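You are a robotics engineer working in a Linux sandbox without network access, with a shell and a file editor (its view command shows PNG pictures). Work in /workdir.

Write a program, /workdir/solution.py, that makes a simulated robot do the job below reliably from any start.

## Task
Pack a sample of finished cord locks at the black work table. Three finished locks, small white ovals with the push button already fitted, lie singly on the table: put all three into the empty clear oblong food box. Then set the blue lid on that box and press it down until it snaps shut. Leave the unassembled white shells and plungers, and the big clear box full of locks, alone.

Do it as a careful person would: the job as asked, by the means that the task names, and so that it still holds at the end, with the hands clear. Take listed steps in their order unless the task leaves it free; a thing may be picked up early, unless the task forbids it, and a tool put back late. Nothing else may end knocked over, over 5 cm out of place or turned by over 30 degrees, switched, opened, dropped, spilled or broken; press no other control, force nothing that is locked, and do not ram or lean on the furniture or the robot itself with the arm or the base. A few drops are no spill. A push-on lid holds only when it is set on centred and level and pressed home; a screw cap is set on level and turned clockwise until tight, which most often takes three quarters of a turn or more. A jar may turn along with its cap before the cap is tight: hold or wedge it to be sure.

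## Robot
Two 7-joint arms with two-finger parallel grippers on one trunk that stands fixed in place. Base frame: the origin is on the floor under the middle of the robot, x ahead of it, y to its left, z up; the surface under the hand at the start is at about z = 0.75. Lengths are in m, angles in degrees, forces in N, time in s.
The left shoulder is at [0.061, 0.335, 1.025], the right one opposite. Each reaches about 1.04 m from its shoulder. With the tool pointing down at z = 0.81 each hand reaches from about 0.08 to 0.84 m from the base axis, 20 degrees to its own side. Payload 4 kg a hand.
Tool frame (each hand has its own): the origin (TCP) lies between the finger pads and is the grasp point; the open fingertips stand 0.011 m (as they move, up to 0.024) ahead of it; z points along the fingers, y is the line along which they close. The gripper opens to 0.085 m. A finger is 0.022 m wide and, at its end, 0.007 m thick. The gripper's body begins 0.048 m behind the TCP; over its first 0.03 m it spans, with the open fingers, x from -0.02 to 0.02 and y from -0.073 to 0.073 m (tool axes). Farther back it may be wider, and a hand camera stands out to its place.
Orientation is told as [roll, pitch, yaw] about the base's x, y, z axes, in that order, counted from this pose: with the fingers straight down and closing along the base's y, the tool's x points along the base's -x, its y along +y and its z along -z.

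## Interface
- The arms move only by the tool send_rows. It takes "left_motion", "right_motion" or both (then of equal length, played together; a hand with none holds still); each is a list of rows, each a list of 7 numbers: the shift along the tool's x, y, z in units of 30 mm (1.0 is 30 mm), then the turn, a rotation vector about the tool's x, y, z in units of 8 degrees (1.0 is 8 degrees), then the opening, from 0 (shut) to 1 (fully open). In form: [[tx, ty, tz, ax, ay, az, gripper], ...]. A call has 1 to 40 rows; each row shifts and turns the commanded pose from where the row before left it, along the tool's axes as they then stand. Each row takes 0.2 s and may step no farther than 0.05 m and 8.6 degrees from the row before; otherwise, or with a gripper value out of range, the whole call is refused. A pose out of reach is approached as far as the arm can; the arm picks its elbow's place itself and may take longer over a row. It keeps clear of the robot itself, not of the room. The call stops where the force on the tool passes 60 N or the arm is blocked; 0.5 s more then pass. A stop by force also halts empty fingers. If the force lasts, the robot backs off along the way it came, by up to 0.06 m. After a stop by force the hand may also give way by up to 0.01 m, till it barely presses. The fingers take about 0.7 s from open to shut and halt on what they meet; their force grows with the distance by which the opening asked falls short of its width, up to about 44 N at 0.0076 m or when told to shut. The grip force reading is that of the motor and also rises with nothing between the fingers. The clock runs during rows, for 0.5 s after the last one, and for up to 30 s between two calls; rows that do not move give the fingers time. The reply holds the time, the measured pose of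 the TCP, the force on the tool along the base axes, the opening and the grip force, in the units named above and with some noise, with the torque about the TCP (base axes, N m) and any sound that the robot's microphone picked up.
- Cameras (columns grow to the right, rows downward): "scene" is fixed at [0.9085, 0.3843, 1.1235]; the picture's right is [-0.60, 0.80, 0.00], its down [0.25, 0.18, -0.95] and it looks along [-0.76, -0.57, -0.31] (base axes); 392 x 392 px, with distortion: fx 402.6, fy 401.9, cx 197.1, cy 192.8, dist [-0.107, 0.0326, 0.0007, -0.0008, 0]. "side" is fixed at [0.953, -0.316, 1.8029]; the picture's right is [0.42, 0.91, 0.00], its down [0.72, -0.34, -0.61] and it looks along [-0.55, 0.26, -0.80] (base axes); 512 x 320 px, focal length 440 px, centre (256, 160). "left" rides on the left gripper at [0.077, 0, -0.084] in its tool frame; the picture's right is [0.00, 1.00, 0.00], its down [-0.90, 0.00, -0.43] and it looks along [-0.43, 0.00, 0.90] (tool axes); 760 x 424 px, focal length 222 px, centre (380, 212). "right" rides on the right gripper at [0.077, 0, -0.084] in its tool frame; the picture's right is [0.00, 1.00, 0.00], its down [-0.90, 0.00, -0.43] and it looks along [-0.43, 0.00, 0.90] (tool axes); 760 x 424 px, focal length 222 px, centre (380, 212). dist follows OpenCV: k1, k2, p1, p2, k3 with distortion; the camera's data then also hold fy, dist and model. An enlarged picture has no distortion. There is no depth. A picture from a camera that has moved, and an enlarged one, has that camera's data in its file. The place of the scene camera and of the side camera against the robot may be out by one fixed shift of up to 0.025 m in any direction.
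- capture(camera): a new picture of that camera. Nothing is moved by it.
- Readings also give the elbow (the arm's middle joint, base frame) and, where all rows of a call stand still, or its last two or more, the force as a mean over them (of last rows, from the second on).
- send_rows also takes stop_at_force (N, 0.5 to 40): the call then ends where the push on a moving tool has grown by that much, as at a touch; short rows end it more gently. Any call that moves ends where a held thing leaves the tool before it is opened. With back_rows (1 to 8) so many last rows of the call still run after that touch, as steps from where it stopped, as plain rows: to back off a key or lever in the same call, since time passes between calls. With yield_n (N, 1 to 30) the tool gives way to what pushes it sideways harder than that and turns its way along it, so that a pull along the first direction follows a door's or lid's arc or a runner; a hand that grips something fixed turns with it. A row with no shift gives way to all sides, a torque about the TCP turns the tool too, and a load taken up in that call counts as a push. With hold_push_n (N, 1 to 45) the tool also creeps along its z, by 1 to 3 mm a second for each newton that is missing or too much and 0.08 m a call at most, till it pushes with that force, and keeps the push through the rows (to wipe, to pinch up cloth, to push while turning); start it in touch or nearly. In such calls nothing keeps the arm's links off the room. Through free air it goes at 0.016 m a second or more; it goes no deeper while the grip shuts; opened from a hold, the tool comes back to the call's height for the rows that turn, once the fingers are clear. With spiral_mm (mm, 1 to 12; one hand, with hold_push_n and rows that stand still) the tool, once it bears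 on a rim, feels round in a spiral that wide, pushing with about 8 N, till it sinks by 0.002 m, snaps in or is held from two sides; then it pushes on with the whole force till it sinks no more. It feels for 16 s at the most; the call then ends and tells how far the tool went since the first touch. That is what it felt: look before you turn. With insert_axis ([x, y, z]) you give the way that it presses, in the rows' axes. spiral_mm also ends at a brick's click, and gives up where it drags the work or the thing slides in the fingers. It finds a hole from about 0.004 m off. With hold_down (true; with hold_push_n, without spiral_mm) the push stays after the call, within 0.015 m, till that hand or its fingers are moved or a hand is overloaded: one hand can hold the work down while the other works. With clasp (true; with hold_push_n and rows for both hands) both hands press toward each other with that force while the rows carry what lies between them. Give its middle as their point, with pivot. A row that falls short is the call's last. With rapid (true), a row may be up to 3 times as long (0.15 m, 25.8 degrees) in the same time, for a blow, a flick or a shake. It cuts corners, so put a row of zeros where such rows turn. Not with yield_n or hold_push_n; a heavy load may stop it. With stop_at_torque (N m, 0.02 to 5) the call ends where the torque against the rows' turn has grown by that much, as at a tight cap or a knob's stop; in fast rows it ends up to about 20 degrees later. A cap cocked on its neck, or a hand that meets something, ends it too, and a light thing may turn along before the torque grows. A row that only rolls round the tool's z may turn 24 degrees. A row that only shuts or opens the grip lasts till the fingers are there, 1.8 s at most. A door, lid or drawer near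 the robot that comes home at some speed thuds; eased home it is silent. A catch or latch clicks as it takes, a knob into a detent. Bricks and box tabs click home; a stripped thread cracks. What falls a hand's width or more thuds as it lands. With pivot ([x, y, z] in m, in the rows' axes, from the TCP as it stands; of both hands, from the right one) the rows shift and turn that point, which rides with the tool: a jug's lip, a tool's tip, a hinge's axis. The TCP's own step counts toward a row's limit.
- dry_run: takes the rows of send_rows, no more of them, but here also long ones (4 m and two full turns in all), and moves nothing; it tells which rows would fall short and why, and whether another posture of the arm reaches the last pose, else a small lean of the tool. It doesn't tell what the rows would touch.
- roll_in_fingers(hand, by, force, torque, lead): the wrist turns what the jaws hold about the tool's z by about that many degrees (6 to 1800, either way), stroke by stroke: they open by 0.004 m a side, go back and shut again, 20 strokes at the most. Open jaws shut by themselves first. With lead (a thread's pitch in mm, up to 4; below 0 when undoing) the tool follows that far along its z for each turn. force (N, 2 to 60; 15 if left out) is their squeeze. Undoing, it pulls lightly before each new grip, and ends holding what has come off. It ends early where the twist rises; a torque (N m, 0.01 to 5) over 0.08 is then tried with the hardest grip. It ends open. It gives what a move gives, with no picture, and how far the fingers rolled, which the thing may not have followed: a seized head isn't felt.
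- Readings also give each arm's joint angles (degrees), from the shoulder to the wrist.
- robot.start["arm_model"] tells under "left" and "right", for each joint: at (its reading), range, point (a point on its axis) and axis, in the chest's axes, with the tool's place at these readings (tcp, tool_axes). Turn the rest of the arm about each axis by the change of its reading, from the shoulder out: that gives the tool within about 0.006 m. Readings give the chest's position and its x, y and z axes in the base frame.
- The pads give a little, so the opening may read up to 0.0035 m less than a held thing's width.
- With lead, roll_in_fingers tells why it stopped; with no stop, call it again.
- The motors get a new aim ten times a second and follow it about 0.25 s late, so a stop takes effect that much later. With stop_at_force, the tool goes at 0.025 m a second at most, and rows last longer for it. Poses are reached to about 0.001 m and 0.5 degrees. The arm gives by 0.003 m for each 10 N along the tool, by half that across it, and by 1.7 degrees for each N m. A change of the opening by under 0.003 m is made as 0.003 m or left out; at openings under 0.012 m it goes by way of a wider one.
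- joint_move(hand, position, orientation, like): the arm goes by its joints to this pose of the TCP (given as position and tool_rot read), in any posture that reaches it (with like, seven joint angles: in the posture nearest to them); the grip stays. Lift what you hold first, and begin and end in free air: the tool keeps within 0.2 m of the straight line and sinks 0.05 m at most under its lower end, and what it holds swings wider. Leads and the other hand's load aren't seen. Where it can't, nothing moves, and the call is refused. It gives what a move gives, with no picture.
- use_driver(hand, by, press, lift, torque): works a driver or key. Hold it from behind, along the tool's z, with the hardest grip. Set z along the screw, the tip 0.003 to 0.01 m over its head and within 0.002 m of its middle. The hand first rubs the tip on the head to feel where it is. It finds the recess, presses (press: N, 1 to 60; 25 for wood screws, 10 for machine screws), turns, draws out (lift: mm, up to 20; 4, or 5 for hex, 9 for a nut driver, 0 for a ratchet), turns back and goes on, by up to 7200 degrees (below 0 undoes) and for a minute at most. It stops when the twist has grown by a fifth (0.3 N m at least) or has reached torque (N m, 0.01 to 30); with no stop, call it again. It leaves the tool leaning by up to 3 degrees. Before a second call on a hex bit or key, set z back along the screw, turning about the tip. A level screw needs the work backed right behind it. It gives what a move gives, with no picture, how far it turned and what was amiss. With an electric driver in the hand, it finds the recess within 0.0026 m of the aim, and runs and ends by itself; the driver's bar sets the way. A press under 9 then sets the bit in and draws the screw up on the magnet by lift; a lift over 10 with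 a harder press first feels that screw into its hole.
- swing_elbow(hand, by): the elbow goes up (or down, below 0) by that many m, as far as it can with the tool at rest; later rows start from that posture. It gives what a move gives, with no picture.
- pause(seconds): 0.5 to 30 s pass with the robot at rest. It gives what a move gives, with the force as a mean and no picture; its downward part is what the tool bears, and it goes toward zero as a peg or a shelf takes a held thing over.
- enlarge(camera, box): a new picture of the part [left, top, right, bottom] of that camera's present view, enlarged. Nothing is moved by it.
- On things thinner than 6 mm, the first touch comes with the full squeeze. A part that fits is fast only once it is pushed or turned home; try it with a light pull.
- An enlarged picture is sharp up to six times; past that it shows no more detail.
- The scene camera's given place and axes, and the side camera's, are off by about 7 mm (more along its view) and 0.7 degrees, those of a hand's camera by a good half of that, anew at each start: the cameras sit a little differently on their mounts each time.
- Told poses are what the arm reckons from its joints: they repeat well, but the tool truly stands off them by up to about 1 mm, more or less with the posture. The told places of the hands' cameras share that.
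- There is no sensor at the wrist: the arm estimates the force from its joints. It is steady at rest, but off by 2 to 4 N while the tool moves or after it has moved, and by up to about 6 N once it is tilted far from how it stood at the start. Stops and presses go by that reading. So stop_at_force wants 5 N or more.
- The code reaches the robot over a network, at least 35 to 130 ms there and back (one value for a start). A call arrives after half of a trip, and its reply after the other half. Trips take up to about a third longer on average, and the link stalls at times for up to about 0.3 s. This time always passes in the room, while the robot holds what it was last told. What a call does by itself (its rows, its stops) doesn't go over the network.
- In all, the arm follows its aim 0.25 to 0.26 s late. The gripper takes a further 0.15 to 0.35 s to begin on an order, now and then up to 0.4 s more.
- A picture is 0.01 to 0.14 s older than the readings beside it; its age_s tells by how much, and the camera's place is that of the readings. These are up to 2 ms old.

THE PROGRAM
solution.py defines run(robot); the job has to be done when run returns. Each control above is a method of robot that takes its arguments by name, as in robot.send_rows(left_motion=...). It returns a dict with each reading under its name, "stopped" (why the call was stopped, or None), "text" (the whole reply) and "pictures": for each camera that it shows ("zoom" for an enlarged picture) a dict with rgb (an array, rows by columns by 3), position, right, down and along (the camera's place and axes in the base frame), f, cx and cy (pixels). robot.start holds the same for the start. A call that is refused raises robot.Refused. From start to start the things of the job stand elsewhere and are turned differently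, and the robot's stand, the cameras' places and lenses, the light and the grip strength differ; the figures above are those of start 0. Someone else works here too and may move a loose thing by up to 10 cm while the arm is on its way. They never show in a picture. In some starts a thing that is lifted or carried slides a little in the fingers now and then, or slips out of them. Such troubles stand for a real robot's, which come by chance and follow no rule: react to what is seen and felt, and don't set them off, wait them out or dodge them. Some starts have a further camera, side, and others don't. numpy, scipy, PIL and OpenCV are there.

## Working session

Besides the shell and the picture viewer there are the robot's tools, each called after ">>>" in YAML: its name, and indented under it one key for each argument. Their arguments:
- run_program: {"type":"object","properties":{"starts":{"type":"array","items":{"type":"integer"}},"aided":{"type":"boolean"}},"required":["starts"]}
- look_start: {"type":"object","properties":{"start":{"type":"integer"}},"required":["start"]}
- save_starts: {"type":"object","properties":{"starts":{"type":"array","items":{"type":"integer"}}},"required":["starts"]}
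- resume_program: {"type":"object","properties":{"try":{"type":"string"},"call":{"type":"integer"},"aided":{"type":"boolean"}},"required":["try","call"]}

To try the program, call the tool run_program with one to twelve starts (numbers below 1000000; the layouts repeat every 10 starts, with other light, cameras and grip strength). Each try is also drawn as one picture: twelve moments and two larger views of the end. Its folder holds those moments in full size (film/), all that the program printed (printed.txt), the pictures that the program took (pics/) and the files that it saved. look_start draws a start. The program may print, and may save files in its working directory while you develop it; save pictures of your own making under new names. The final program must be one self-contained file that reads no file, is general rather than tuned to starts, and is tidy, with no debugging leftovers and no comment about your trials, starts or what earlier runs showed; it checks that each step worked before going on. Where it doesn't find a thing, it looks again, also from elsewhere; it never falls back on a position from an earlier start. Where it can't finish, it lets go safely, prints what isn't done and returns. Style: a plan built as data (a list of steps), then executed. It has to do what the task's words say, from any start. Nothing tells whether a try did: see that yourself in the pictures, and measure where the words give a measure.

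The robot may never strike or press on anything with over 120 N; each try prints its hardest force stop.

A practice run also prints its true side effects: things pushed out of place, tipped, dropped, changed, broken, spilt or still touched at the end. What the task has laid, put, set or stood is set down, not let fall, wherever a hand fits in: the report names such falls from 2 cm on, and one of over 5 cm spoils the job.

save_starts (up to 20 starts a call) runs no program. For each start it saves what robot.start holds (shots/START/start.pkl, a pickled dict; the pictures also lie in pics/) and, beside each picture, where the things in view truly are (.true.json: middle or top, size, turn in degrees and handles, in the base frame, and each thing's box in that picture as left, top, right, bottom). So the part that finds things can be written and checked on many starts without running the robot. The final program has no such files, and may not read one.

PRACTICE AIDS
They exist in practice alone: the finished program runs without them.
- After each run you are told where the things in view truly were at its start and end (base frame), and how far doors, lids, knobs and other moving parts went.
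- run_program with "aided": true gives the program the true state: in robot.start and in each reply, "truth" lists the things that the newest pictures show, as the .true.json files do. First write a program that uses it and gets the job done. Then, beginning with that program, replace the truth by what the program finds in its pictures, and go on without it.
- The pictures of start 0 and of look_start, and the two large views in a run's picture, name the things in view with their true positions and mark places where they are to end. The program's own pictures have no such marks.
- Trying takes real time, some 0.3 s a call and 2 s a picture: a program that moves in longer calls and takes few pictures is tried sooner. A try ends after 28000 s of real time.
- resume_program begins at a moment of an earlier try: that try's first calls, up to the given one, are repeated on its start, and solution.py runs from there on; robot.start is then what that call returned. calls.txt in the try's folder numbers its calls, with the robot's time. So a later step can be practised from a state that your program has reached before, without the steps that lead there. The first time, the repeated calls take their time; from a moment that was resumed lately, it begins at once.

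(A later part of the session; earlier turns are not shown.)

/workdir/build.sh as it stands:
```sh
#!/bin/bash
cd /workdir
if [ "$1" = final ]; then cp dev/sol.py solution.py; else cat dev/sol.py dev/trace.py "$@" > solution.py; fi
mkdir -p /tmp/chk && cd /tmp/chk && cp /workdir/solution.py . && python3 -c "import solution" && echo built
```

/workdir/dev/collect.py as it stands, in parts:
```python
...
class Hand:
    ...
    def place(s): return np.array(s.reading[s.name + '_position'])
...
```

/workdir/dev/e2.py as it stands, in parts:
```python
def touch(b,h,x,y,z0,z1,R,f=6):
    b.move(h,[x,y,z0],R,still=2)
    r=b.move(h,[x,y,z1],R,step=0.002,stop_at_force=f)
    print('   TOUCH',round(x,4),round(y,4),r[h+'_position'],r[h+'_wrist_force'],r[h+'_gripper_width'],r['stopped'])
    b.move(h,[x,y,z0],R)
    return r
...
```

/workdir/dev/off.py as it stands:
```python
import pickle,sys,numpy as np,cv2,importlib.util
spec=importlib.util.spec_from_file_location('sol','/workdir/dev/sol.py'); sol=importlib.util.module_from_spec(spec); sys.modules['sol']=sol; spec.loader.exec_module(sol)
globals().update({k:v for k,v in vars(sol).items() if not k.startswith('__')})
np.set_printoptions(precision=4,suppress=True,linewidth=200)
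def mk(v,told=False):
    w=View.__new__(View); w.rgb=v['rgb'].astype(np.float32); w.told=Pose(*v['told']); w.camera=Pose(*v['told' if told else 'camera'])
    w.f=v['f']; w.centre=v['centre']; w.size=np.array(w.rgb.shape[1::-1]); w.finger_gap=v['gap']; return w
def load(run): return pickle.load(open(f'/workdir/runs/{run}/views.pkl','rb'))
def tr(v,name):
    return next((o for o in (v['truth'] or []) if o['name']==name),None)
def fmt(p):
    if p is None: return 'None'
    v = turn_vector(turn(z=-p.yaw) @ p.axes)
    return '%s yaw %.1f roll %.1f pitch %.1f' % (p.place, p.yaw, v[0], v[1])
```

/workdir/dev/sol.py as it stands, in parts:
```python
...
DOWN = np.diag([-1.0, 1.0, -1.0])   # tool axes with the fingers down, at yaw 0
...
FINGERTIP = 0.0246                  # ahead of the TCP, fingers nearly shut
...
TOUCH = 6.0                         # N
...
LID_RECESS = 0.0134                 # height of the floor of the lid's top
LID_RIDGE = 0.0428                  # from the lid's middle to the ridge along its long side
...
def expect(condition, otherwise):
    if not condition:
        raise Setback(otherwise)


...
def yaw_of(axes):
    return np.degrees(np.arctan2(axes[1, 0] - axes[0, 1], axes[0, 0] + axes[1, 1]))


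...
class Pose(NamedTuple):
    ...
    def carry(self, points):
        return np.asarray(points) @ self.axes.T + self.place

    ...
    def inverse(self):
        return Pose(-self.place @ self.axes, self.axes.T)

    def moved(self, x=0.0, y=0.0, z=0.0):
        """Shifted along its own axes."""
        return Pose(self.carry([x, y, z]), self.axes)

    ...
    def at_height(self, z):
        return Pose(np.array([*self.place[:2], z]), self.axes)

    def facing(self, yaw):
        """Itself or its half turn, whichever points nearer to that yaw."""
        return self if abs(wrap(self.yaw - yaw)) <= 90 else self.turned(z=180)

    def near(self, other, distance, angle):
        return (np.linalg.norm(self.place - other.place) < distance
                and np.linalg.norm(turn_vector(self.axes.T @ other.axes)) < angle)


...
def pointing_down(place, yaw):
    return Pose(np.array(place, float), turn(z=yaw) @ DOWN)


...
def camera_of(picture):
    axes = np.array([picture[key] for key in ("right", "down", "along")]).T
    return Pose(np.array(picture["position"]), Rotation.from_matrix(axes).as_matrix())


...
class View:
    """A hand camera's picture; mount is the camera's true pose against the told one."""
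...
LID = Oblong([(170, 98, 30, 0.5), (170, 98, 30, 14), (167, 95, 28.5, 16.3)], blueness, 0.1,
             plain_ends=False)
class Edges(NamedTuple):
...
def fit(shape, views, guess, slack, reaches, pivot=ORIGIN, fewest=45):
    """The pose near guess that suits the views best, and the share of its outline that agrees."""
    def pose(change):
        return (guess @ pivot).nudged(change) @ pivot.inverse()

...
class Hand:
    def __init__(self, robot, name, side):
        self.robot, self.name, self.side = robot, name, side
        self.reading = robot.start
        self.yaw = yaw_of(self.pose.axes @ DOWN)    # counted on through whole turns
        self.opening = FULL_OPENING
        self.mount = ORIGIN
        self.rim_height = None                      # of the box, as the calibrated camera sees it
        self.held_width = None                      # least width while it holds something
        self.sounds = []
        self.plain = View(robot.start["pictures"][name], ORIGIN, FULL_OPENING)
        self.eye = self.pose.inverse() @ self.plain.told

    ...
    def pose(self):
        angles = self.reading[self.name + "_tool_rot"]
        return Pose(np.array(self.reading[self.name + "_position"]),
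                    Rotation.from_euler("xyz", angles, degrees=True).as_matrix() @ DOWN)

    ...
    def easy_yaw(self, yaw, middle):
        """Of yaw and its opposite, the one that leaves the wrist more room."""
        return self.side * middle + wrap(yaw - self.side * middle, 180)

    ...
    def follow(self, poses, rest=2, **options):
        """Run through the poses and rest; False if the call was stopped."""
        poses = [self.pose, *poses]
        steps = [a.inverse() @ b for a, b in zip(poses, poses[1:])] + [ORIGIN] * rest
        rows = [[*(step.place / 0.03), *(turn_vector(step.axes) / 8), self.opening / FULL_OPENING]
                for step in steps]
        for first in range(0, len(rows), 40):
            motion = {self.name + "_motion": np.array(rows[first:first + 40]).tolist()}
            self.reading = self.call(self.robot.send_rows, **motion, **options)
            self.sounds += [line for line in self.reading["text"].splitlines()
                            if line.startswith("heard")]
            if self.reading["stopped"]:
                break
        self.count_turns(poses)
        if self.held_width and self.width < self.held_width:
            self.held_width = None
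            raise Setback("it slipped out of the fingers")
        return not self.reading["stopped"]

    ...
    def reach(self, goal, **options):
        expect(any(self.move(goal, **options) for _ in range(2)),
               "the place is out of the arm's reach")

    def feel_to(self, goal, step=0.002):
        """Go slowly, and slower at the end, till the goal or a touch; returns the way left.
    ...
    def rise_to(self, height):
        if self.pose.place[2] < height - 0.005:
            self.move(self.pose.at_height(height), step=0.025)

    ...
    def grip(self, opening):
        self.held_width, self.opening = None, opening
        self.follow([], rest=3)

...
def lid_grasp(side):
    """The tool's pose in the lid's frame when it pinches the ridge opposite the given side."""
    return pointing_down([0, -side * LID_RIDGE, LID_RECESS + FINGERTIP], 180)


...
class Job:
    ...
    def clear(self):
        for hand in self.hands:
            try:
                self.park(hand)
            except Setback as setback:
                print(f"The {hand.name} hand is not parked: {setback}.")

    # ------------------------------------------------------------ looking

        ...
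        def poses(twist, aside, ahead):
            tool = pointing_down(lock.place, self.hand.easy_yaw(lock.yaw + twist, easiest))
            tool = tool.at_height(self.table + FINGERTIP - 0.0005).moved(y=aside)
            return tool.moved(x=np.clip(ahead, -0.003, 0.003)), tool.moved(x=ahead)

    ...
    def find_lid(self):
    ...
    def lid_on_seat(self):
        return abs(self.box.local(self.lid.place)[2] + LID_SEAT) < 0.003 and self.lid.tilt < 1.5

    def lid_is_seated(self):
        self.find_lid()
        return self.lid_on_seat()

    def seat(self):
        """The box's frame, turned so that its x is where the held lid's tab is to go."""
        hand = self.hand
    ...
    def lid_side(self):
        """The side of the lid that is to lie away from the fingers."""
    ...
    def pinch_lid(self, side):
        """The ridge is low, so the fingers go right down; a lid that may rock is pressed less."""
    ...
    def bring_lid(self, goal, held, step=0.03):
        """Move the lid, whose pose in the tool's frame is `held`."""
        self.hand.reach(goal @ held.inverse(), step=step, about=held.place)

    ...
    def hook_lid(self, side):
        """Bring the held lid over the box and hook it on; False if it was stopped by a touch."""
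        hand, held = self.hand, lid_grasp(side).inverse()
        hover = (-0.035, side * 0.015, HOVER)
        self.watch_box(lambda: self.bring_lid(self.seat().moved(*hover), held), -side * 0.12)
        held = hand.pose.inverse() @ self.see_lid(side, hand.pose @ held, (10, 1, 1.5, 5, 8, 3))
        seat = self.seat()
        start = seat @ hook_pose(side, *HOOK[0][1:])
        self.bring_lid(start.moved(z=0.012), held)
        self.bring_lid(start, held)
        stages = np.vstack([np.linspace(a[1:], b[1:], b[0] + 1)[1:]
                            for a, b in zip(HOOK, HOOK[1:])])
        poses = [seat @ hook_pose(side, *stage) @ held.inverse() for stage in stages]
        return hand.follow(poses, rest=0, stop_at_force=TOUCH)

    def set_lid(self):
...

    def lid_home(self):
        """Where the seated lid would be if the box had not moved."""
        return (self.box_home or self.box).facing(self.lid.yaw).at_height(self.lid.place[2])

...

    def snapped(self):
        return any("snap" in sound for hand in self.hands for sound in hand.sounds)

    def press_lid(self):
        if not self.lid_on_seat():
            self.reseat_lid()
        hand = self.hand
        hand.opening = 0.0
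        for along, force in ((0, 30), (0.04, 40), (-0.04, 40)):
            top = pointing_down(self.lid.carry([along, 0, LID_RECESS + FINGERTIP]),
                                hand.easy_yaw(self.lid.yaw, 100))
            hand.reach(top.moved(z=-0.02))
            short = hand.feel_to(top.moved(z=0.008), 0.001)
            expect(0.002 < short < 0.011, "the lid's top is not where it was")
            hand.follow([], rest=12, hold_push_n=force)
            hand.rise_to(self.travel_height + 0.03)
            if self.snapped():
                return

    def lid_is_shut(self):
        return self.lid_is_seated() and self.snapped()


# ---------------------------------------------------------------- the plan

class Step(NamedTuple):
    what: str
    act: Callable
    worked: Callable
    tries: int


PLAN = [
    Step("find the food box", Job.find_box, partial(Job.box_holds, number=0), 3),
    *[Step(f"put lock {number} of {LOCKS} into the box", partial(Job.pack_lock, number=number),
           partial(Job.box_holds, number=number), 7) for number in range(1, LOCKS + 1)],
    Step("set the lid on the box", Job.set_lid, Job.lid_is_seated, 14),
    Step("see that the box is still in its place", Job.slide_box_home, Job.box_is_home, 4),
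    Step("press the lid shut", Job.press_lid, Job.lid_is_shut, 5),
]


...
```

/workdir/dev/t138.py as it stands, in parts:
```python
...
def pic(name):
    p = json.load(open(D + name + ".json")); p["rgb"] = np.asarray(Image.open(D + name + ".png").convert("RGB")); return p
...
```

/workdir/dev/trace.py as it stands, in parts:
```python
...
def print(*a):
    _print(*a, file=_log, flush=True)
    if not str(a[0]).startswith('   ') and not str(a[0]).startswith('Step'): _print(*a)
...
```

>>> resume_program:
  try: "runs/059_start138"
  call: 141
  aided: true

```text
start 138: the program ran to its end; ended at 282 s after 7 calls; force stops 0; side effects: none; picture: runs/069_start138/film.png
truly, at the start (base frame, m): finished cord lock middle [0.63, 0.08, 0.754], turned 90.0 degrees; lidded box middle [0.508, -0.061, 0.78], turned 166.0 degrees; finished cord lock middle [0.49, -0.18, 0.754], turned 90.0 degrees; finished cord lock middle [0.41, -0.16, 0.754], turned 90.0 degrees; lid middle [0.51, 0.171, 0.763], turned 90.0 degrees; cord lock button middle [0.497, -0.18, 0.754], slid to -0.0 (shut 0.0, open 0.004); cord lock button middle [0.417, -0.16, 0.754], slid to -0.0 (shut 0.0, open 0.004); cord lock button middle [0.637, 0.08, 0.754], slid to -0.0 (shut 0.0, open 0.004); bench scale tare button middle [0.634, -0.135, 0.769], slid to -0.0 (shut 0.0, open 0.002); spring stock bag middle [0.672, -0.395, 0.761]; parts scoop middle [0.698, -0.212, 0.771], turned -180.0 degrees; shell stock bag middle [0.669, -0.501, 0.766]
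truly, at the end (base frame, m): finished cord lock middle [0.436, -0.086, 0.758], turned 166.0 degrees; lidded box middle [0.459, -0.076, 0.78], turned 166.0 degrees; finished cord lock middle [0.483, -0.062, 0.758], turned 147.0 degrees; finished cord lock middle [0.475, -0.092, 0.758], turned 146.0 degrees; cord lock button middle [0.487, -0.057, 0.758], slid to -0.0 (shut 0.0, open 0.004); cord lock button middle [0.438, -0.079, 0.758], slid to -0.0 (shut 0.0, open 0.004); cord lock button middle [0.479, -0.087, 0.758], slid to -0.0 (shut 0.0, open 0.004); bench scale tare button middle [0.634, -0.135, 0.769], slid to -0.0 (shut 0.0, open 0.002); lid middle [0.466, 0.179, 0.763], turned 74.0 degrees; bench scale middle [0.72, -0.08, 0.759], turned -90.0 degrees; parts scoop middle [0.698, -0.212, 0.771], turned -180.0 degrees; work lamp middle [0.88, 0.061, 0.978], turned 0.0 degrees; spring stock bag middle [0.672, -0.395, 0.761]
truly, parts that move: cord lock button slides from 0 (shut) to 4 (open) mm: -0 at the start, -0 to -0 on the way, -0 at the end; bench scale tare button slides from 0 (shut) to 2 (open) mm: -0 at the start, -0 to -0 on the way, -0 at the end; work lamp switch slides from 0 (shut) to 2 (open) mm: -0 at the start, -0 to -0 on the way, -0 at the end
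278.1 [0.4631, -0.0269, 0.8684] [-1.3, -0.2, 165.7] [-0.2, -0.1, 1.4] [0.15, 0.17, 0.0] 0.0 None []
stopped [('lidded box', [0.459, -0.076, 0.78], 166.0, 0), ('lid', [0.466, 0.179, 0.763], 74.0, 3)]
released [('lidded box', [0.459, -0.076, 0.78], 166.0, 0), ('lid', [0.466, 0.179, 0.763], 74.0, 3)]
risen [('lidded box', [0.459, -0.076, 0.78], 166.0, 0), ('lid', [0.466, 0.179, 0.763], 74.0, 3)]
```

```bash
cd /workdir/dev && cat > t138c.py <<'EOF'
from t138 import *
st = {n: camera_of(pic("000_" + n)) for n in ("left", "right")}
eye = Pose(np.array([0.077, 0, -0.084]), Rotation.from_matrix(np.array([[0, 1, 0], [-0.9026, 0, -0.4305], [-0.4305, 0, 0.9026]]).T).as_matrix())
for name, m in (("144_left", ml), ("166_left", ml), ("176_left", ml), ("218_right", mr), ("257_right", mr)):
    v = View(pic(name), m, 0.012); tool = v.told @ eye.inverse()
    res = []
    for side in (1, -1):
        g = tool @ lid_grasp(side).inverse()
        lid, a = fit(LID, [v], g, (10, 1, 1.5, 5, 8, 3), (14, 7, 3, 1.5), Pose(np.array([0, -side * LID_RIDGE, LID_RECESS])))
        res.append((a, side, g.inverse() @ lid))
    a, side, rel = max(res, key=lambda r: r[0])
    print(name, "side", side, "agree %.2f" % a, "rel", fmt(rel), "tool", tool.place, yaw_of(tool.axes @ DOWN))
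EOF
python3 t138c.py; grep -h "see_lid" /workdir/runs/048*/trace.txt /workdir/runs/057*/trace.txt | awk '{print}' | cut -c1-90 | grep -v "\-0.01[0-9]*\]" | head -30; grep -c "caught" /workdir/runs/0[345]*/printed.txt | grep -v ":0"
```

```text
calib [ 0.5081 -0.0604  0.8113] yaw 166.0 roll 0.0 pitch 0.0 0.9696969696969697
calib [ 0.4554 -0.0743  0.8111] yaw 165.6 roll -0.0 pitch -0.0 1.0
144_left side 1 agree 1.00 rel [0.002  0.0001 0.0002] yaw -0.2 roll 0.2 pitch -0.4 tool [ 0.4177 -0.0933  0.8787] 165.31013152348632
166_left side -1 agree 1.00 rel [ 0.0007 -0.0007 -0.0001] yaw -0.5 roll -0.1 pitch -0.0 tool [ 0.4316 -0.0396  0.8781] 165.9738441261306
176_left side -1 agree 1.00 rel [ 0.0006 -0.0007  0.0002] yaw -0.5 roll -0.4 pitch 0.4 tool [ 0.4236 -0.0307  0.8772] 167.40897973531733
218_right side -1 agree 0.98 rel [ 0.0011 -0.0014  0.0032] yaw -0.7 roll -3.9 pitch -5.5 tool [ 0.4184 -0.025   0.8763] 169.75265217775151
257_right side -1 agree 1.00 rel [-0.0002 -0.0009  0.0005] yaw -0.2 roll -0.6 pitch 0.2 tool [ 0.4171 -0.0257  0.8772] 169.9676578717594
   see_lid 1 rel [-0.0002 -0.0003 -0.    ] yaw -0.3 roll -0.1 pitch -0.5 world [ 0.3393 -0
   see_lid -1 rel [ 0.0002 -0.0002  0.001 ] yaw 0.8 roll -1.2 pitch -1.0 world [ 0.3449 -0
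   see_lid -1 rel [-0.0001 -0.0003  0.0008] yaw 0.3 roll -0.8 pitch -0.4 world [0.4847 0.0
   see_lid -1 rel [ 0.0012 -0.0003  0.0006] yaw 0.3 roll -0.7 pitch 0.0 world [0.4853 0.03
   see_lid 1 rel [-0.0009 -0.0004 -0.012 ] yaw -0.2 roll 0.1 pitch 0.6 world [0.5007 0.161
   see_lid -1 rel [-0.0001 -0.0005  0.0011] yaw -0.2 roll -1.3 pitch -0.1 world [ 0.5288 -
   see_lid 1 rel [-0.0009 -0.0003  0.0013] yaw -2.6 roll 1.4 pitch -2.3 world [ 0.5621 -0.
   see_lid 1 rel [-0.0004  0.0006  0.0001] yaw 0.5 roll 0.0 pitch 0.7 world [ 0.568  -0.02
   see_lid 1 rel [-0.0004  0.0004  0.0002] yaw 0.2 roll 0.4 pitch 0.1 world [ 0.3979 -0.01
   see_lid 1 rel [0.0001 0.0002 0.0009] yaw -0.2 roll 1.1 pitch -0.4 world [ 0.4545 -0.007
   see_lid 1 rel [ 0.0004 -0.0002 -0.011 ] yaw -0.1 roll -0.2 pitch 0.2 world [0.4607 0.16
   see_lid 1 rel [-0.0014  0.     -0.0031] yaw 1.6 roll -3.4 pitch 1.5 world [ 0.4365 -0.0
   see_lid -1 rel [0.0007 0.0002 0.0003] yaw 0.6 roll -0.3 pitch -0.7 world [ 0.4319 -0.02
   see_lid 1 rel [ 0.0001 -0.007  -0.0224] yaw 0.1 roll -19.2 pitch -0.1 world [ 0.5476 -0
   see_lid 1 rel [-0.0001 -0.0071 -0.021 ] yaw -0.4 roll -18.1 pitch -0.3 world [ 0.546  -
   see_lid 1 rel [ 0.0003 -0.0061 -0.0215] yaw 0.0 roll -17.8 pitch -0.2 world [ 0.546  -0
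   see_lid 1 rel [ 0.0007 -0.0026 -0.0083] yaw 0.3 roll -10.3 pitch 0.2 world [0.4945 0.03
   see_lid -1 rel [ 0.0001 -0.0002 -0.011 ] yaw 0.3 roll -0.2 pitch 0.2 world [0.474  0.00
   see_lid -1 rel [-0.0005 -0.0006  0.0009] yaw -0.1 roll -1.0 pitch -0.1 world [0.4658 0.
   see_lid -1 rel [-0.0004 -0.0004 -0.012 ] yaw -0.2 roll 0.3 pitch 0.2 world [0.4875 0.01
   see_lid -1 rel [ 0.0009  0.0023 -0.006 ] yaw 0.2 roll 7.7 pitch -0.4 world [0.4791 0.04
   see_lid -1 rel [0.0003 0.     0.0003] yaw 0.3 roll -0.3 pitch -0.3 world [0.4855 0.0525
   see_lid 1 rel [ 0.0008 -0.0011 -0.0048] yaw 0.5 roll -5.9 pitch 1.0 world [ 0.5574 -0.0
   see_lid -1 rel [ 0.0002  0.0024 -0.017 ] yaw -0.0 roll 9.9 pitch 0.1 world [ 0.4809 -0.
   see_lid -1 rel [-0.0012  0.0016 -0.0037] yaw 1.5 roll 4.8 pitch -1.8 world [ 0.5291 -0.
   see_lid -1 rel [ 0.0006 -0.0008  0.0006] yaw -0.0 roll -0.7 pitch 0.3 world [0.5306 0.0
   see_lid 1 rel [-0.0001 -0.0001  0.0005] yaw -0.6 roll 0.7 pitch -0.8 world [ 0.4319 -0.
   see_lid -1 rel [-0.0004 -0.0007  0.0003] yaw -0.3 roll -0.4 pitch 0.5 world [ 0.3942 -0
   see_lid 1 rel [-0.0001  0.0007 -0.012 ] yaw 0.1 roll -0.1 pitch 0.2 world [0.4349 0.048
   see_lid -1 rel [0.0006 0.0005 0.0009] yaw 0.6 roll -1.0 pitch -0.9 world [0.3588 0.0361
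/workdir/runs/059_start138/printed.txt:1
```

```bash
cd /workdir && python3 - <<'EOF'
p = "dev/sol.py"; s = open(p).read()
def rep(a, b):
    global s
    assert s.count(a) == 1, (s.count(a), a)
    s = s.replace(a, b)
rep('''        """Bring the held lid over the box and hook it on; False if it was stopped by a touch."""''',
    '''        """Bring the held lid over the box and hook it on; False if a touch stopped it early."""''')
rep('''        return hand.follow(poses, rest=0, stop_at_force=TOUCH)
''', '''        return hand.follow(poses, rest=0, stop_at_force=TOUCH) or hand.pose.near(poses[-1], 0.003, 2)
'''.replace("        return hand.follow(poses, rest=0, stop_at_force=TOUCH) or hand.pose.near(poses[-1], 0.003, 2)\n",
"        unhindered = hand.follow(poses, rest=0, stop_at_force=TOUCH)\n        return unhindered or hand.pose.near(poses[-1], 0.003, 2)\n"))
rep('''        self.sounds = []
''', '''        self.heard_snap = False
''')
rep('''            self.sounds += [line for line in self.reading["text"].splitlines()
                            if line.startswith("heard")]
''', '''            self.heard_snap |= any(line.startswith("heard") and "snap" in line
                                   for line in self.reading["text"].splitlines())
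''')
rep('''        self.find_lid()
        hand, side = self.hand, self.lid_side()
        self.pinch_lid(side)
        try:
''', '''        for hand in self.hands:
            hand.heard_snap = False
        self.find_lid()
        hand, side = self.hand, self.lid_side()
        self.pinch_lid(side)
        try:
''')
a = s.index("    def lid_home(self):"); b = s.index("# ---------------------------------------------------------------- the plan")
s = s[:a] + '''    def snapped(self):
        return any(hand.heard_snap for hand in self.hands)

    def press_lid(self):
        if not (self.lid_on_seat() or self.lid_is_seated()):
            self.set_lid()
            expect(self.lid_is_seated(), "the lid is not on its seat")
        hand = self.hand
        hand.opening = 0.0
        for along, force in ((0, 30), (0.04, 40), (-0.04, 40)):
            top = pointing_down(self.lid.carry([along, 0, LID_RECESS + FINGERTIP]),
                                hand.easy_yaw(self.lid.yaw, 100))
            hand.reach(top.moved(z=-0.02))
            short = hand.feel_to(top.moved(z=0.008), 0.001)
            expect(0.002 < short < 0.011, "the lid's top is not where it was")
            hand.follow([], rest=12, hold_push_n=force)
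            hand.rise_to(self.travel_height + 0.03)
            if self.snapped():
                return

    def lid_is_shut(self):
        return self.lid_is_seated() and self.snapped()

    def lid_home(self):
        """Where the seated lid would be if the box had not moved."""
        return (self.box_home or self.box).facing(self.lid.yaw).at_height(self.lid.place[2])

    def box_is_home(self):
        return self.lid_on_seat() and self.lid.near(self.lid_home(), 0.015, 10)

    def slide_box_home(self):
        """If setting the lid on has shoved the box aside, draw it back by the shut lid."""
        if self.box_is_home():
            return
        expect(self.lid_is_shut(), "the lid does not look shut")
        hand = self.hand
        self.pinch_lid(self.lid_side())
        try:
            self.bring_lid(self.lid_home(), hand.pose.inverse() @ self.lid, step=0.006)
        finally:
            hand.grip(0.026)
        hand.rise_to(self.travel_height + 0.02)
        self.box, self.lid = self.box_home, self.lid_home()
        self.find_lid()


''' + s[b:]
rep('''    Step("see that the box is still in its place", Job.slide_box_home, Job.box_is_home, 4),
    Step("press the lid shut", Job.press_lid, Job.lid_is_shut, 5),
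''', '''    Step("press the lid shut", Job.press_lid, Job.lid_is_shut, 5),
    Step("see that the box is still in its place", Job.slide_box_home, Job.box_is_home, 4),
''')
open(p, "w").write(s)
EOF
awk 'length>100' dev/sol.py; diff dev/sol_v6.py dev/sol.py | head -120; cat dev/drop.py; cat dev/cfg.py
```

```text
177c177
<     return (rgb[..., 2] - 0.6 * rgb[..., 0]) / 100
---
>     return (rgb[..., 2] - 0.8 * rgb[..., 0]) / 100
520c520
<         self.sounds = []
---
>         self.heard_snap = False
587,588c587,588
<             self.sounds += [line for line in self.reading["text"].splitlines()
<                             if line.startswith("heard")]
---
>             self.heard_snap |= any(line.startswith("heard") and "snap" in line
>                                    for line in self.reading["text"].splitlines())
1086c1086
<         """Bring the held lid over the box and hook it on; False if it was stopped by a touch."""
---
>         """Bring the held lid over the box and hook it on; False if a touch stopped it early."""
1098c1098,1099
<         return hand.follow(poses, rest=0, stop_at_force=TOUCH)
---
>         unhindered = hand.follow(poses, rest=0, stop_at_force=TOUCH)
>         return unhindered or hand.pose.near(poses[-1], 0.003, 2)
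1100a1102,1103
>         for hand in self.hands:
>             hand.heard_snap = False
1116,1142d1118
<     def lid_home(self):
<         """Where the seated lid would be if the box had not moved."""
<         return (self.box_home or self.box).facing(self.lid.yaw).at_height(self.lid.place[2])
< 
<     def box_is_home(self):
<         return self.lid.near(self.lid_home(), 0.03, 20)
< 
<     def slide_box_home(self):
<         """If the lid has shoved the box aside, draw it back by the lid."""
<         if self.box_is_home():
<             return
<         self.reseat_lid()
<         hand = self.hand
<         self.pinch_lid(self.lid_side())
<         try:
<             self.bring_lid(self.lid_home(), hand.pose.inverse() @ self.lid, step=0.006)
<         finally:
<             hand.grip(0.026)
<         hand.rise_to(self.travel_height + 0.02)
<         self.box, self.lid = self.box_home, self.lid_home()
<         self.find_lid()
< 
<     def reseat_lid(self):
<         if not self.lid_is_seated():
<             self.set_lid()
<             expect(self.lid_is_seated(), "the lid is not on its seat")
< 
1144c1120
<         return any("snap" in sound for hand in self.hands for sound in hand.sounds)
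---
>         return any(hand.heard_snap for hand in self.hands)
1147,1148c1123,1125
<         if not self.lid_on_seat():
<             self.reseat_lid()
---
>         if not (self.lid_on_seat() or self.lid_is_seated()):
>             self.set_lid()
>             expect(self.lid_is_seated(), "the lid is not on its seat")
1164a1142,1163
>     def lid_home(self):
>         """Where the seated lid would be if the box had not moved."""
>         return (self.box_home or self.box).facing(self.lid.yaw).at_height(self.lid.place[2])
> 
>     def box_is_home(self):
>         return self.lid_on_seat() and self.lid.near(self.lid_home(), 0.015, 10)
> 
>     def slide_box_home(self):
>         """If setting the lid on has shoved the box aside, draw it back by the shut lid."""
>         if self.box_is_home():
>             return
>         expect(self.lid_is_shut(), "the lid does not look shut")
>         hand = self.hand
>         self.pinch_lid(self.lid_side())
>         try:
>             self.bring_lid(self.lid_home(), hand.pose.inverse() @ self.lid, step=0.006)
>         finally:
>             hand.grip(0.026)
>         hand.rise_to(self.travel_height + 0.02)
>         self.box, self.lid = self.box_home, self.lid_home()
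>         self.find_lid()
> 
1180d1178
<     Step("see that the box is still in its place", Job.slide_box_home, Job.box_is_home, 4),
1181a1180
>     Step("see that the box is still in its place", Job.slide_box_home, Job.box_is_home, 4),

# ======== dev: let go of held things on purpose, to practise the recovery
_D = {'rng': None, 'left': {'lid': _LID_DROPS, 'lock': _LOCK_DROPS}, 'way': None, 'job': None}
_send = _Robot.send_rows
def _drop_send(s, **k):
    job = _D['job']; h = job.hand
    if _D['rng'] is None: _D['rng'] = np.random.default_rng(int(s.start['pictures']['scene']['rgb'].astype(int).sum()) + _SEED)
    key = h and h.name + '_motion'
    kind = h and key in k and {0.006: 'lid', 0.015: 'lock'}.get(h.held_width)
    if not kind:
        _D['way'] = None
    elif _D['left'][kind] > 0:
        rows = np.array(k[key]); way = np.cumsum(np.linalg.norm(rows[:, :3], axis=1) * 0.03)
        if _D['way'] is None:
            far = apart(h.pose.place if kind == 'lock' else job.lid.place, job.box.place)
            _D['way'] = _D['rng'].uniform(0.03 if far < 0.04 else 0.08, 0.07 + far + (0.07 if far < 0.04 else 0.02))
        if way[-1] > _D['way']:
            at = int(np.argmax(way > _D['way'])); rows = rows[:at + 3]; shut = rows[0, 6]
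            rows[at:, 6] = (h.width + 0.012) / 0.085; _D['left'][kind] -= 1; _D['way'] = None
            _send(s, **{key: rows.tolist()}); print('  DROPPED', kind)
            return _send(s, **{key: [[0] * 6 + [shut]] * 3})
        _D['way'] -= way[-1]
    return _send(s, **k)
_Robot.send_rows = _drop_send
_wrap(Job, '__init__', lambda r, j, robot: _D.update(job=j))
if _LOCK_DROPS == 0: PLAN[1:4] = []
if _LID_DROPS == 0: PLAN[4:] = []
_LID_DROPS, _LOCK_DROPS, _SEED = 2, 2, 5
```

```bash
cd /workdir && echo "_LID_DROPS, _LOCK_DROPS, _SEED = 2, 0, 11" > dev/cfg.py && ./build.sh dev/cfg.py dev/drop.py
```

```text
built
```

>>> run_program:
  starts: [60,61,62,63,64,66,68,69]
  aided: true

```text
start 60: the program ran to its end; ended at 152 s after 83 calls; force stops 0; side effects: none; picture: runs/070_start60/film.png
truly, at the start (base frame, m): finished cord lock middle [0.58, 0.03, 0.754], turned 90.0 degrees; lidded box middle [0.381, -0.09, 0.78], turned -170.0 degrees; finished cord lock middle [0.44, -0.23, 0.754], turned 90.0 degrees; finished cord lock middle [0.36, -0.21, 0.754], turned 90.0 degrees; cord lock button middle [0.447, -0.23, 0.754], slid to -0.0 (shut 0.0, open 0.004); lid middle [0.46, 0.121, 0.763], turned 90.0 degrees; cord lock button middle [0.587, 0.03, 0.754], slid to -0.0 (shut 0.0, open 0.004); cord lock button middle [0.367, -0.21, 0.754], slid to -0.0 (shut 0.0, open 0.004); bench scale tare button middle [0.584, -0.185, 0.769], slid to -0.0 (shut 0.0, open 0.002); work lamp middle [0.83, 0.011, 0.978], turned 0.0 degrees; spring stock bag middle [0.622, -0.445, 0.761]; parts scoop middle [0.648, -0.262, 0.771], turned -180.0 degrees; bench scale middle [0.67, -0.13, 0.759], turned -90.0 degrees; shell stock bag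 middle [0.619, -0.551, 0.766]
truly, at the end (base frame, m): finished cord lock middle [0.58, 0.03, 0.754], turned 90.0 degrees; lidded box middle [0.376, -0.099, 0.78], turned -169.0 degrees; finished cord lock middle [0.44, -0.23, 0.754], turned 90.0 degrees; finished cord lock middle [0.36, -0.21, 0.754], turned 90.0 degrees; cord lock button middle [0.367, -0.21, 0.754], slid to -0.0 (shut 0.0, open 0.004); cord lock button middle [0.447, -0.23, 0.754], slid to -0.0 (shut 0.0, open 0.004); lid middle [0.376, -0.099, 0.809], turned -170.0 degrees; spring stock bag middle [0.622, -0.445, 0.761]; shell stock bag middle [0.619, -0.551, 0.766]; bench scale tare button middle [0.584, -0.185, 0.769], slid to -0.0 (shut 0.0, open 0.002)
truly, parts that move: cord lock button slides from 0 (shut) to 4 (open) mm: -0 at the start, -0 to -0 on the way, -0 at the end; bench scale tare button slides from 0 (shut) to 2 (open) mm: -0 at the start, -0 to -0 on the way, -0 at the end; work lamp switch slides from 0 (shut) to 2 (open) mm: -0 at the start, -0 to -0 on the way, -0 at the end
  DROPPED lid
  Setback: it slipped out of the fingers.
  DROPPED lid
  Setback: it slipped out of the fingers.
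Done: the locks are in the box and its lid has snapped shut.

start 61: the program ran to its end; ended at 164 s after 90 calls; force stops 0; side effects: none; picture: runs/070_start61/film.png
truly, at the start (base frame, m): finished cord lock middle [0.58, 0.08, 0.754], turned 90.0 degrees; lidded box middle [0.461, -0.016, 0.78], turned -81.0 degrees; finished cord lock middle [0.44, -0.18, 0.754], turned 90.0 degrees; finished cord lock middle [0.36, -0.16, 0.754], turned 90.0 degrees; lid middle [0.46, 0.17, 0.763], turned 90.0 degrees; cord lock button middle [0.587, 0.08, 0.754], slid to -0.0 (shut 0.0, open 0.004); cord lock button middle [0.447, -0.18, 0.754], slid to -0.0 (shut 0.0, open 0.004); cord lock button middle [0.367, -0.16, 0.754], slid to -0.0 (shut 0.0, open 0.004); bench scale tare button middle [0.584, -0.135, 0.769], slid to -0.0 (shut 0.0, open 0.002); parts scoop middle [0.648, -0.212, 0.771], turned 180.0 degrees; bench scale middle [0.67, -0.08, 0.759], turned -90.0 degrees; work lamp middle [0.83, 0.061, 0.978], turned 0.0 degrees; spring stock bag middle [0.622, -0.395, 0.761]
truly, at the end (base frame, m): finished cord lock middle [0.58, 0.08, 0.754], turned 90.0 degrees; lidded box middle [0.454, -0.011, 0.78], turned -81.0 degrees; finished cord lock middle [0.44, -0.18, 0.754], turned 90.0 degrees; finished cord lock middle [0.36, -0.16, 0.754], turned 90.0 degrees; cord lock button middle [0.367, -0.16, 0.754], slid to -0.0 (shut 0.0, open 0.004); cord lock button middle [0.447, -0.18, 0.754], slid to -0.0 (shut 0.0, open 0.004); spring stock bag middle [0.622, -0.395, 0.761]; shell stock bag middle [0.619, -0.502, 0.766]
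truly, parts that move: cord lock button slides from 0 (shut) to 4 (open) mm: -0 at the start, -0 to -0 on the way, -0 at the end; bench scale tare button slides from 0 (shut) to 2 (open) mm: -0 at the start, -0 to -0 on the way, -0 at the end; work lamp switch slides from 0 (shut) to 2 (open) mm: -0 at the start, -0 to -0 on the way, -0 at the end
  DROPPED lid
  Setback: it slipped out of the fingers.
  DROPPED lid
  Setback: it slipped out of the fingers.
Done: the locks are in the box and its lid has snapped shut.

start 62: the program ran to its end; ended at 157 s after 96 calls; force stops 0; side effects: none; picture: runs/070_start62/film.png
truly, at the start (base frame, m): finished cord lock middle [0.63, 0.13, 0.754], turned 90.0 degrees; lidded box middle [0.498, -0.001, 0.78], turned -92.0 degrees; finished cord lock middle [0.49, -0.13, 0.754], turned 90.0 degrees; finished cord lock middle [0.41, -0.11, 0.754], turned 90.0 degrees; cord lock button middle [0.497, -0.13, 0.754], slid to -0.0 (shut 0.0, open 0.004); cord lock button middle [0.417, -0.11, 0.754], slid to -0.0 (shut 0.0, open 0.004); bench scale tare button middle [0.634, -0.085, 0.769], slid to -0.0 (shut 0.0, open 0.002); parts scoop middle [0.698, -0.162, 0.771], turned -180.0 degrees; spring stock bag middle [0.672, -0.345, 0.761]; lid middle [0.51, 0.221, 0.763], turned 90.0 degrees; bench scale middle [0.72, -0.03, 0.759], turned -90.0 degrees; shell stock bag middle [0.669, -0.451, 0.766]; clear cup middle [0.805, -0.365, 0.785], turned 90.0 degrees; purple cord bag middle [0.876, -0.217, 0.785]; cord lock button middle [0.637, 0.13, 0.754], slid to -0.0 (shut 0.0, open 0.004); long lilac cord middle [0.874, -0.217, 0.778]
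truly, at the end (base frame, m): finished cord lock middle [0.63, 0.13, 0.754], turned 90.0 degrees; lidded box middle [0.492, 0.006, 0.78], turned -93.0 degrees; finished cord lock middle [0.49, -0.13, 0.754], turned 90.0 degrees; finished cord lock middle [0.41, -0.11, 0.754], turned 90.0 degrees; cord lock button middle [0.417, -0.11, 0.754], slid to -0.0 (shut 0.0, open 0.004); shell stock bag middle [0.669, -0.451, 0.766]; cord lock button middle [0.497, -0.13, 0.754], slid to -0.0 (shut 0.0, open 0.004)
truly, parts that move: cord lock button slides from 0 (shut) to 4 (open) mm: -0 at the start, -0 to -0 on the way, -0 at the end; bench scale tare button slides from 0 (shut) to 2 (open) mm: -0 at the start, -0 to -0 on the way, -0 at the end; work lamp switch slides from 0 (shut) to 2 (open) mm: -0 at the start, -0 to -0 on the way, -0 at the end
  DROPPED lid
  Setback: it slipped out of the fingers.
  DROPPED lid
  Setback: it slipped out of the fingers.
Done: the locks are in the box and its lid has snapped shut.

start 63: the program ran to its end; ended at 326 s after 183 calls; force stops 0; side effects: none; picture: runs/070_start63/film.png
truly, at the start (base frame, m): finished cord lock middle [0.63, 0.08, 0.754], turned 90.0 degrees; lidded box middle [0.541, -0.047, 0.78], turned -95.0 degrees; finished cord lock middle [0.49, -0.18, 0.754], turned 90.0 degrees; finished cord lock middle [0.41, -0.16, 0.754], turned 90.0 degrees; lid middle [0.51, 0.171, 0.763], turned 90.0 degrees; cord lock button middle [0.637, 0.08, 0.754], slid to -0.0 (shut 0.0, open 0.004); cord lock button middle [0.417, -0.16, 0.754], slid to -0.0 (shut 0.0, open 0.004); cord lock button middle [0.497, -0.18, 0.754], slid to -0.0 (shut 0.0, open 0.004); bench scale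 tare button middle [0.634, -0.135, 0.769], slid to -0.0 (shut 0.0, open 0.002); work lamp middle [0.88, 0.061, 0.978], turned 0.0 degrees; bench scale middle [0.72, -0.08, 0.759], turned -90.0 degrees; parts scoop middle [0.698, -0.212, 0.771], turned -180.0 degrees
truly, at the end (base frame, m): finished cord lock middle [0.63, 0.08, 0.754], turned 90.0 degrees; lidded box middle [0.541, -0.047, 0.78], turned -95.0 degrees; finished cord lock middle [0.49, -0.18, 0.754], turned 90.0 degrees; finished cord lock middle [0.41, -0.16, 0.754], turned 90.0 degrees; cord lock button middle [0.417, -0.16, 0.754], slid to -0.0 (shut 0.0, open 0.004); cord lock button middle [0.497, -0.18, 0.754], slid to -0.0 (shut 0.0, open 0.004); spring stock bag middle [0.672, -0.395, 0.761]
truly, parts that move: cord lock button slides from 0 (shut) to 4 (open) mm: -0 at the start, -0 to -0 on the way, -0 at the end; bench scale tare button slides from 0 (shut) to 2 (open) mm: -0 at the start, -0 to -0 on the way, -0 at the end; work lamp switch slides from 0 (shut) to 2 (open) mm: -0 at the start, -0 to -0 on the way, -0 at the end
  DROPPED lid
  Setback: it slipped out of the fingers.
  Setback: the fingers missed the lid's ridge.
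  Setback: the fingers missed the lid's ridge.
  DROPPED lid
  Setback: it slipped out of the fingers.
  Setback: it slipped out of the fingers.
Done: the locks are in the box and its lid has snapped shut.

start 64: the program ran to its end; ended at 147 s after 90 calls; force stops 0; side effects: none; picture: runs/070_start64/film.png
truly, at the start (base frame, m): finished cord lock middle [0.58, 0.08, 0.754], turned 90.0 degrees; lidded box middle [0.423, -0.042, 0.78], turned 165.0 degrees; finished cord lock middle [0.44, -0.18, 0.754], turned 90.0 degrees; finished cord lock middle [0.36, -0.16, 0.754], turned 90.0 degrees; lid middle [0.46, 0.171, 0.763], turned 90.0 degrees; cord lock button middle [0.447, -0.18, 0.754], slid to -0.0 (shut 0.0, open 0.004); cord lock button middle [0.367, -0.16, 0.754], slid to -0.0 (shut 0.0, open 0.004); bench scale tare button middle [0.584, -0.135, 0.769], slid to -0.0 (shut 0.0, open 0.002); cord lock button middle [0.587, 0.08, 0.754], slid to -0.0 (shut 0.0, open 0.004); parts scoop middle [0.648, -0.212, 0.771], turned -180.0 degrees; spring stock bag middle [0.622, -0.395, 0.761]; bench scale middle [0.67, -0.08, 0.759], turned -90.0 degrees
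truly, at the end (base frame, m): finished cord lock middle [0.58, 0.08, 0.754], turned 90.0 degrees; lidded box middle [0.416, -0.047, 0.78], turned 165.0 degrees; finished cord lock middle [0.44, -0.18, 0.754], turned 90.0 degrees; finished cord lock middle [0.36, -0.16, 0.754], turned 90.0 degrees; cord lock button middle [0.367, -0.16, 0.754], slid to -0.0 (shut 0.0, open 0.004); cord lock button middle [0.447, -0.18, 0.754], slid to -0.0 (shut 0.0, open 0.004); spring stock bag middle [0.622, -0.395, 0.761]; shell stock bag middle [0.619, -0.501, 0.766]
truly, parts that move: cord lock button slides from 0 (shut) to 4 (open) mm: -0 at the start, -0 to -0 on the way, -0 at the end; bench scale tare button slides from 0 (shut) to 2 (open) mm: -0 at the start, -0 to -0 on the way, -0 at the end
  DROPPED lid
  Setback: it slipped out of the fingers.
  DROPPED lid
  Setback: it slipped out of the fingers.
Done: the locks are in the box and its lid has snapped shut.

start 66: the program ran to its end; ended at 154 s after 90 calls; force stops 0; side effects: none; picture: runs/070_start66/film.png
truly, at the start (base frame, m): finished cord lock middle [0.63, 0.08, 0.754], turned 90.0 degrees; lidded box middle [0.446, -0.041, 0.78], turned -46.0 degrees; finished cord lock middle [0.49, -0.18, 0.754], turned 90.0 degrees; finished cord lock middle [0.41, -0.16, 0.754], turned 90.0 degrees; lid middle [0.51, 0.171, 0.763], turned 90.0 degrees; cord lock button middle [0.497, -0.18, 0.754], slid to -0.0 (shut 0.0, open 0.004); cord lock button middle [0.417, -0.16, 0.754], slid to -0.0 (shut 0.0, open 0.004); bench scale tare button middle [0.634, -0.135, 0.769], slid to -0.0 (shut 0.0, open 0.002); cord lock button middle [0.637, 0.08, 0.754], slid to -0.0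 (shut 0.0, open 0.004); spring stock bag middle [0.672, -0.395, 0.761]; parts scoop middle [0.698, -0.212, 0.771], turned -180.0 degrees; shell stock bag middle [0.669, -0.501, 0.766]
truly, at the end (base frame, m): finished cord lock middle [0.63, 0.08, 0.754], turned 90.0 degrees; lidded box middle [0.437, -0.044, 0.78], turned -46.0 degrees; finished cord lock middle [0.49, -0.18, 0.754], turned 90.0 degrees; finished cord lock middle [0.41, -0.16, 0.754], turned 90.0 degrees; cord lock button middle [0.417, -0.16, 0.754], slid to -0.0 (shut 0.0, open 0.004); cord lock button middle [0.497, -0.18, 0.754], slid to -0.0 (shut 0.0, open 0.004); spring stock bag middle [0.672, -0.395, 0.761]
truly, parts that move: cord lock button slides from 0 (shut) to 4 (open) mm: -0 at the start, -0 to -0 on the way, -0 at the end; bench scale tare button slides from 0 (shut) to 2 (open) mm: -0 at the start, -0 to -0 on the way, -0 at the end
  DROPPED lid
  Setback: it slipped out of the fingers.
  DROPPED lid
  Setback: it slipped out of the fingers.
Done: the locks are in the box and its lid has snapped shut.

start 68: the program ran to its end; ended at 158 s after 90 calls; force stops 0; side effects: none; picture: runs/070_start68/film.png
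truly, at the start (base frame, m): finished cord lock middle [0.63, 0.08, 0.754], turned 90.0 degrees; lidded box middle [0.508, -0.061, 0.78], turned 166.0 degrees; finished cord lock middle [0.49, -0.18, 0.754], turned 90.0 degrees; finished cord lock middle [0.41, -0.16, 0.754], turned 90.0 degrees; cord lock button middle [0.497, -0.18, 0.754], slid to -0.0 (shut 0.0, open 0.004); cord lock button middle [0.417, -0.16, 0.754], slid to -0.0 (shut 0.0, open 0.004); bench scale tare button middle [0.634, -0.135, 0.769], slid to -0.0 (shut 0.0, open 0.002); parts scoop middle [0.698, -0.212, 0.771], turned -180.0 degrees; lid middle [0.51, 0.171, 0.763], turned 90.0 degrees; spring stock bag middle [0.672, -0.395, 0.761]; bench scale middle [0.72, -0.08, 0.759], turned -90.0 degrees; cord lock button middle [0.637, 0.08, 0.754], slid to -0.0 (shut 0.0, open 0.004); shell stock bag middle [0.669, -0.501, 0.766]
truly, at the end (base frame, m): finished cord lock middle [0.63, 0.08, 0.754], turned 90.0 degrees; lidded box middle [0.501, -0.07, 0.78], turned 168.0 degrees; finished cord lock middle [0.49, -0.18, 0.754], turned 90.0 degrees; finished cord lock middle [0.41, -0.16, 0.754], turned 90.0 degrees; cord lock button middle [0.417, -0.16, 0.754], slid to -0.0 (shut 0.0, open 0.004); cord lock button middle [0.497, -0.18, 0.754], slid to -0.0 (shut 0.0, open 0.004); spring stock bag middle [0.672, -0.395, 0.761]
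truly, parts that move: cord lock button slides from 0 (shut) to 4 (open) mm: -0 at the start, -0 to -0 on the way, -0 at the end; bench scale tare button slides from 0 (shut) to 2 (open) mm: -0 at the start, -0 to -0 on the way, -0 at the end
  DROPPED lid
  Setback: it slipped out of the fingers.
  DROPPED lid
  Setback: it slipped out of the fingers.
Done: the locks are in the box and its lid has snapped shut.

start 69: the program ran to its end; ended at 222 s after 143 calls; force stops 0; side effects: none; picture: runs/070_start69/film.png
truly, at the start (base frame, m): finished cord lock middle [0.58, 0.13, 0.754], turned 90.0 degrees; lidded box middle [0.334, 0.009, 0.78], turned 25.0 degrees; finished cord lock middle [0.44, -0.13, 0.754], turned 90.0 degrees; finished cord lock middle [0.36, -0.11, 0.754], turned 90.0 degrees; lid middle [0.46, 0.221, 0.763], turned 90.0 degrees; cord lock button middle [0.587, 0.13, 0.754], slid to -0.0 (shut 0.0, open 0.004); cord lock button middle [0.447, -0.13, 0.754], slid to -0.0 (shut 0.0, open 0.004); cord lock button middle [0.367, -0.11, 0.754], slid to -0.0 (shut 0.0, open 0.004); bench scale tare button middle [0.584, -0.085, 0.769], slid to -0.0 (shut 0.0, open 0.002); parts scoop middle [0.648, -0.162, 0.771], turned -180.0 degrees; work lamp middle [0.83, 0.111, 0.978], turned 0.0 degrees; spring stock bag middle [0.622, -0.345, 0.761]; bench scale middle [0.67, -0.03, 0.759], turned -90.0 degrees
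truly, at the end (base frame, m): finished cord lock middle [0.58, 0.13, 0.754], turned 90.0 degrees; lidded box middle [0.338, 0.017, 0.78], turned 24.0 degrees; finished cord lock middle [0.44, -0.13, 0.754], turned 90.0 degrees; finished cord lock middle [0.36, -0.11, 0.754], turned 90.0 degrees; shell stock bag middle [0.619, -0.451, 0.766]; spring stock bag middle [0.622, -0.345, 0.761]; scorched reject shell middle [0.565, -0.62, 0.754], turned 125.0 degrees; cord lock button middle [0.367, -0.11, 0.754], slid to -0.0 (shut 0.0, open 0.004); cord lock button middle [0.447, -0.13, 0.754], slid to -0.0 (shut 0.0, open 0.004); plastic tub middle [0.655, -0.55, 0.793], turned 90.0 degrees
truly, parts that move: cord lock button slides from 0 (shut) to 4 (open) mm: -0 at the start, -0 to -0 on the way, -0 at the end; bench scale tare button slides from 0 (shut) to 2 (open) mm: -0 at the start, -0 to -0 on the way, -0 at the end; work lamp switch slides from 0 (shut) to 2 (open) mm: -0 at the start, -0 to -0 on the way, -0 at the end
  DROPPED lid
  Setback: it slipped out of the fingers.
  Setback: the fingers missed the lid's ridge.
  DROPPED lid
  Setback: it slipped out of the fingers.
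  Setback: the fingers missed the lid's ridge.
Done: the locks are in the box and its lid has snapped shut.
```

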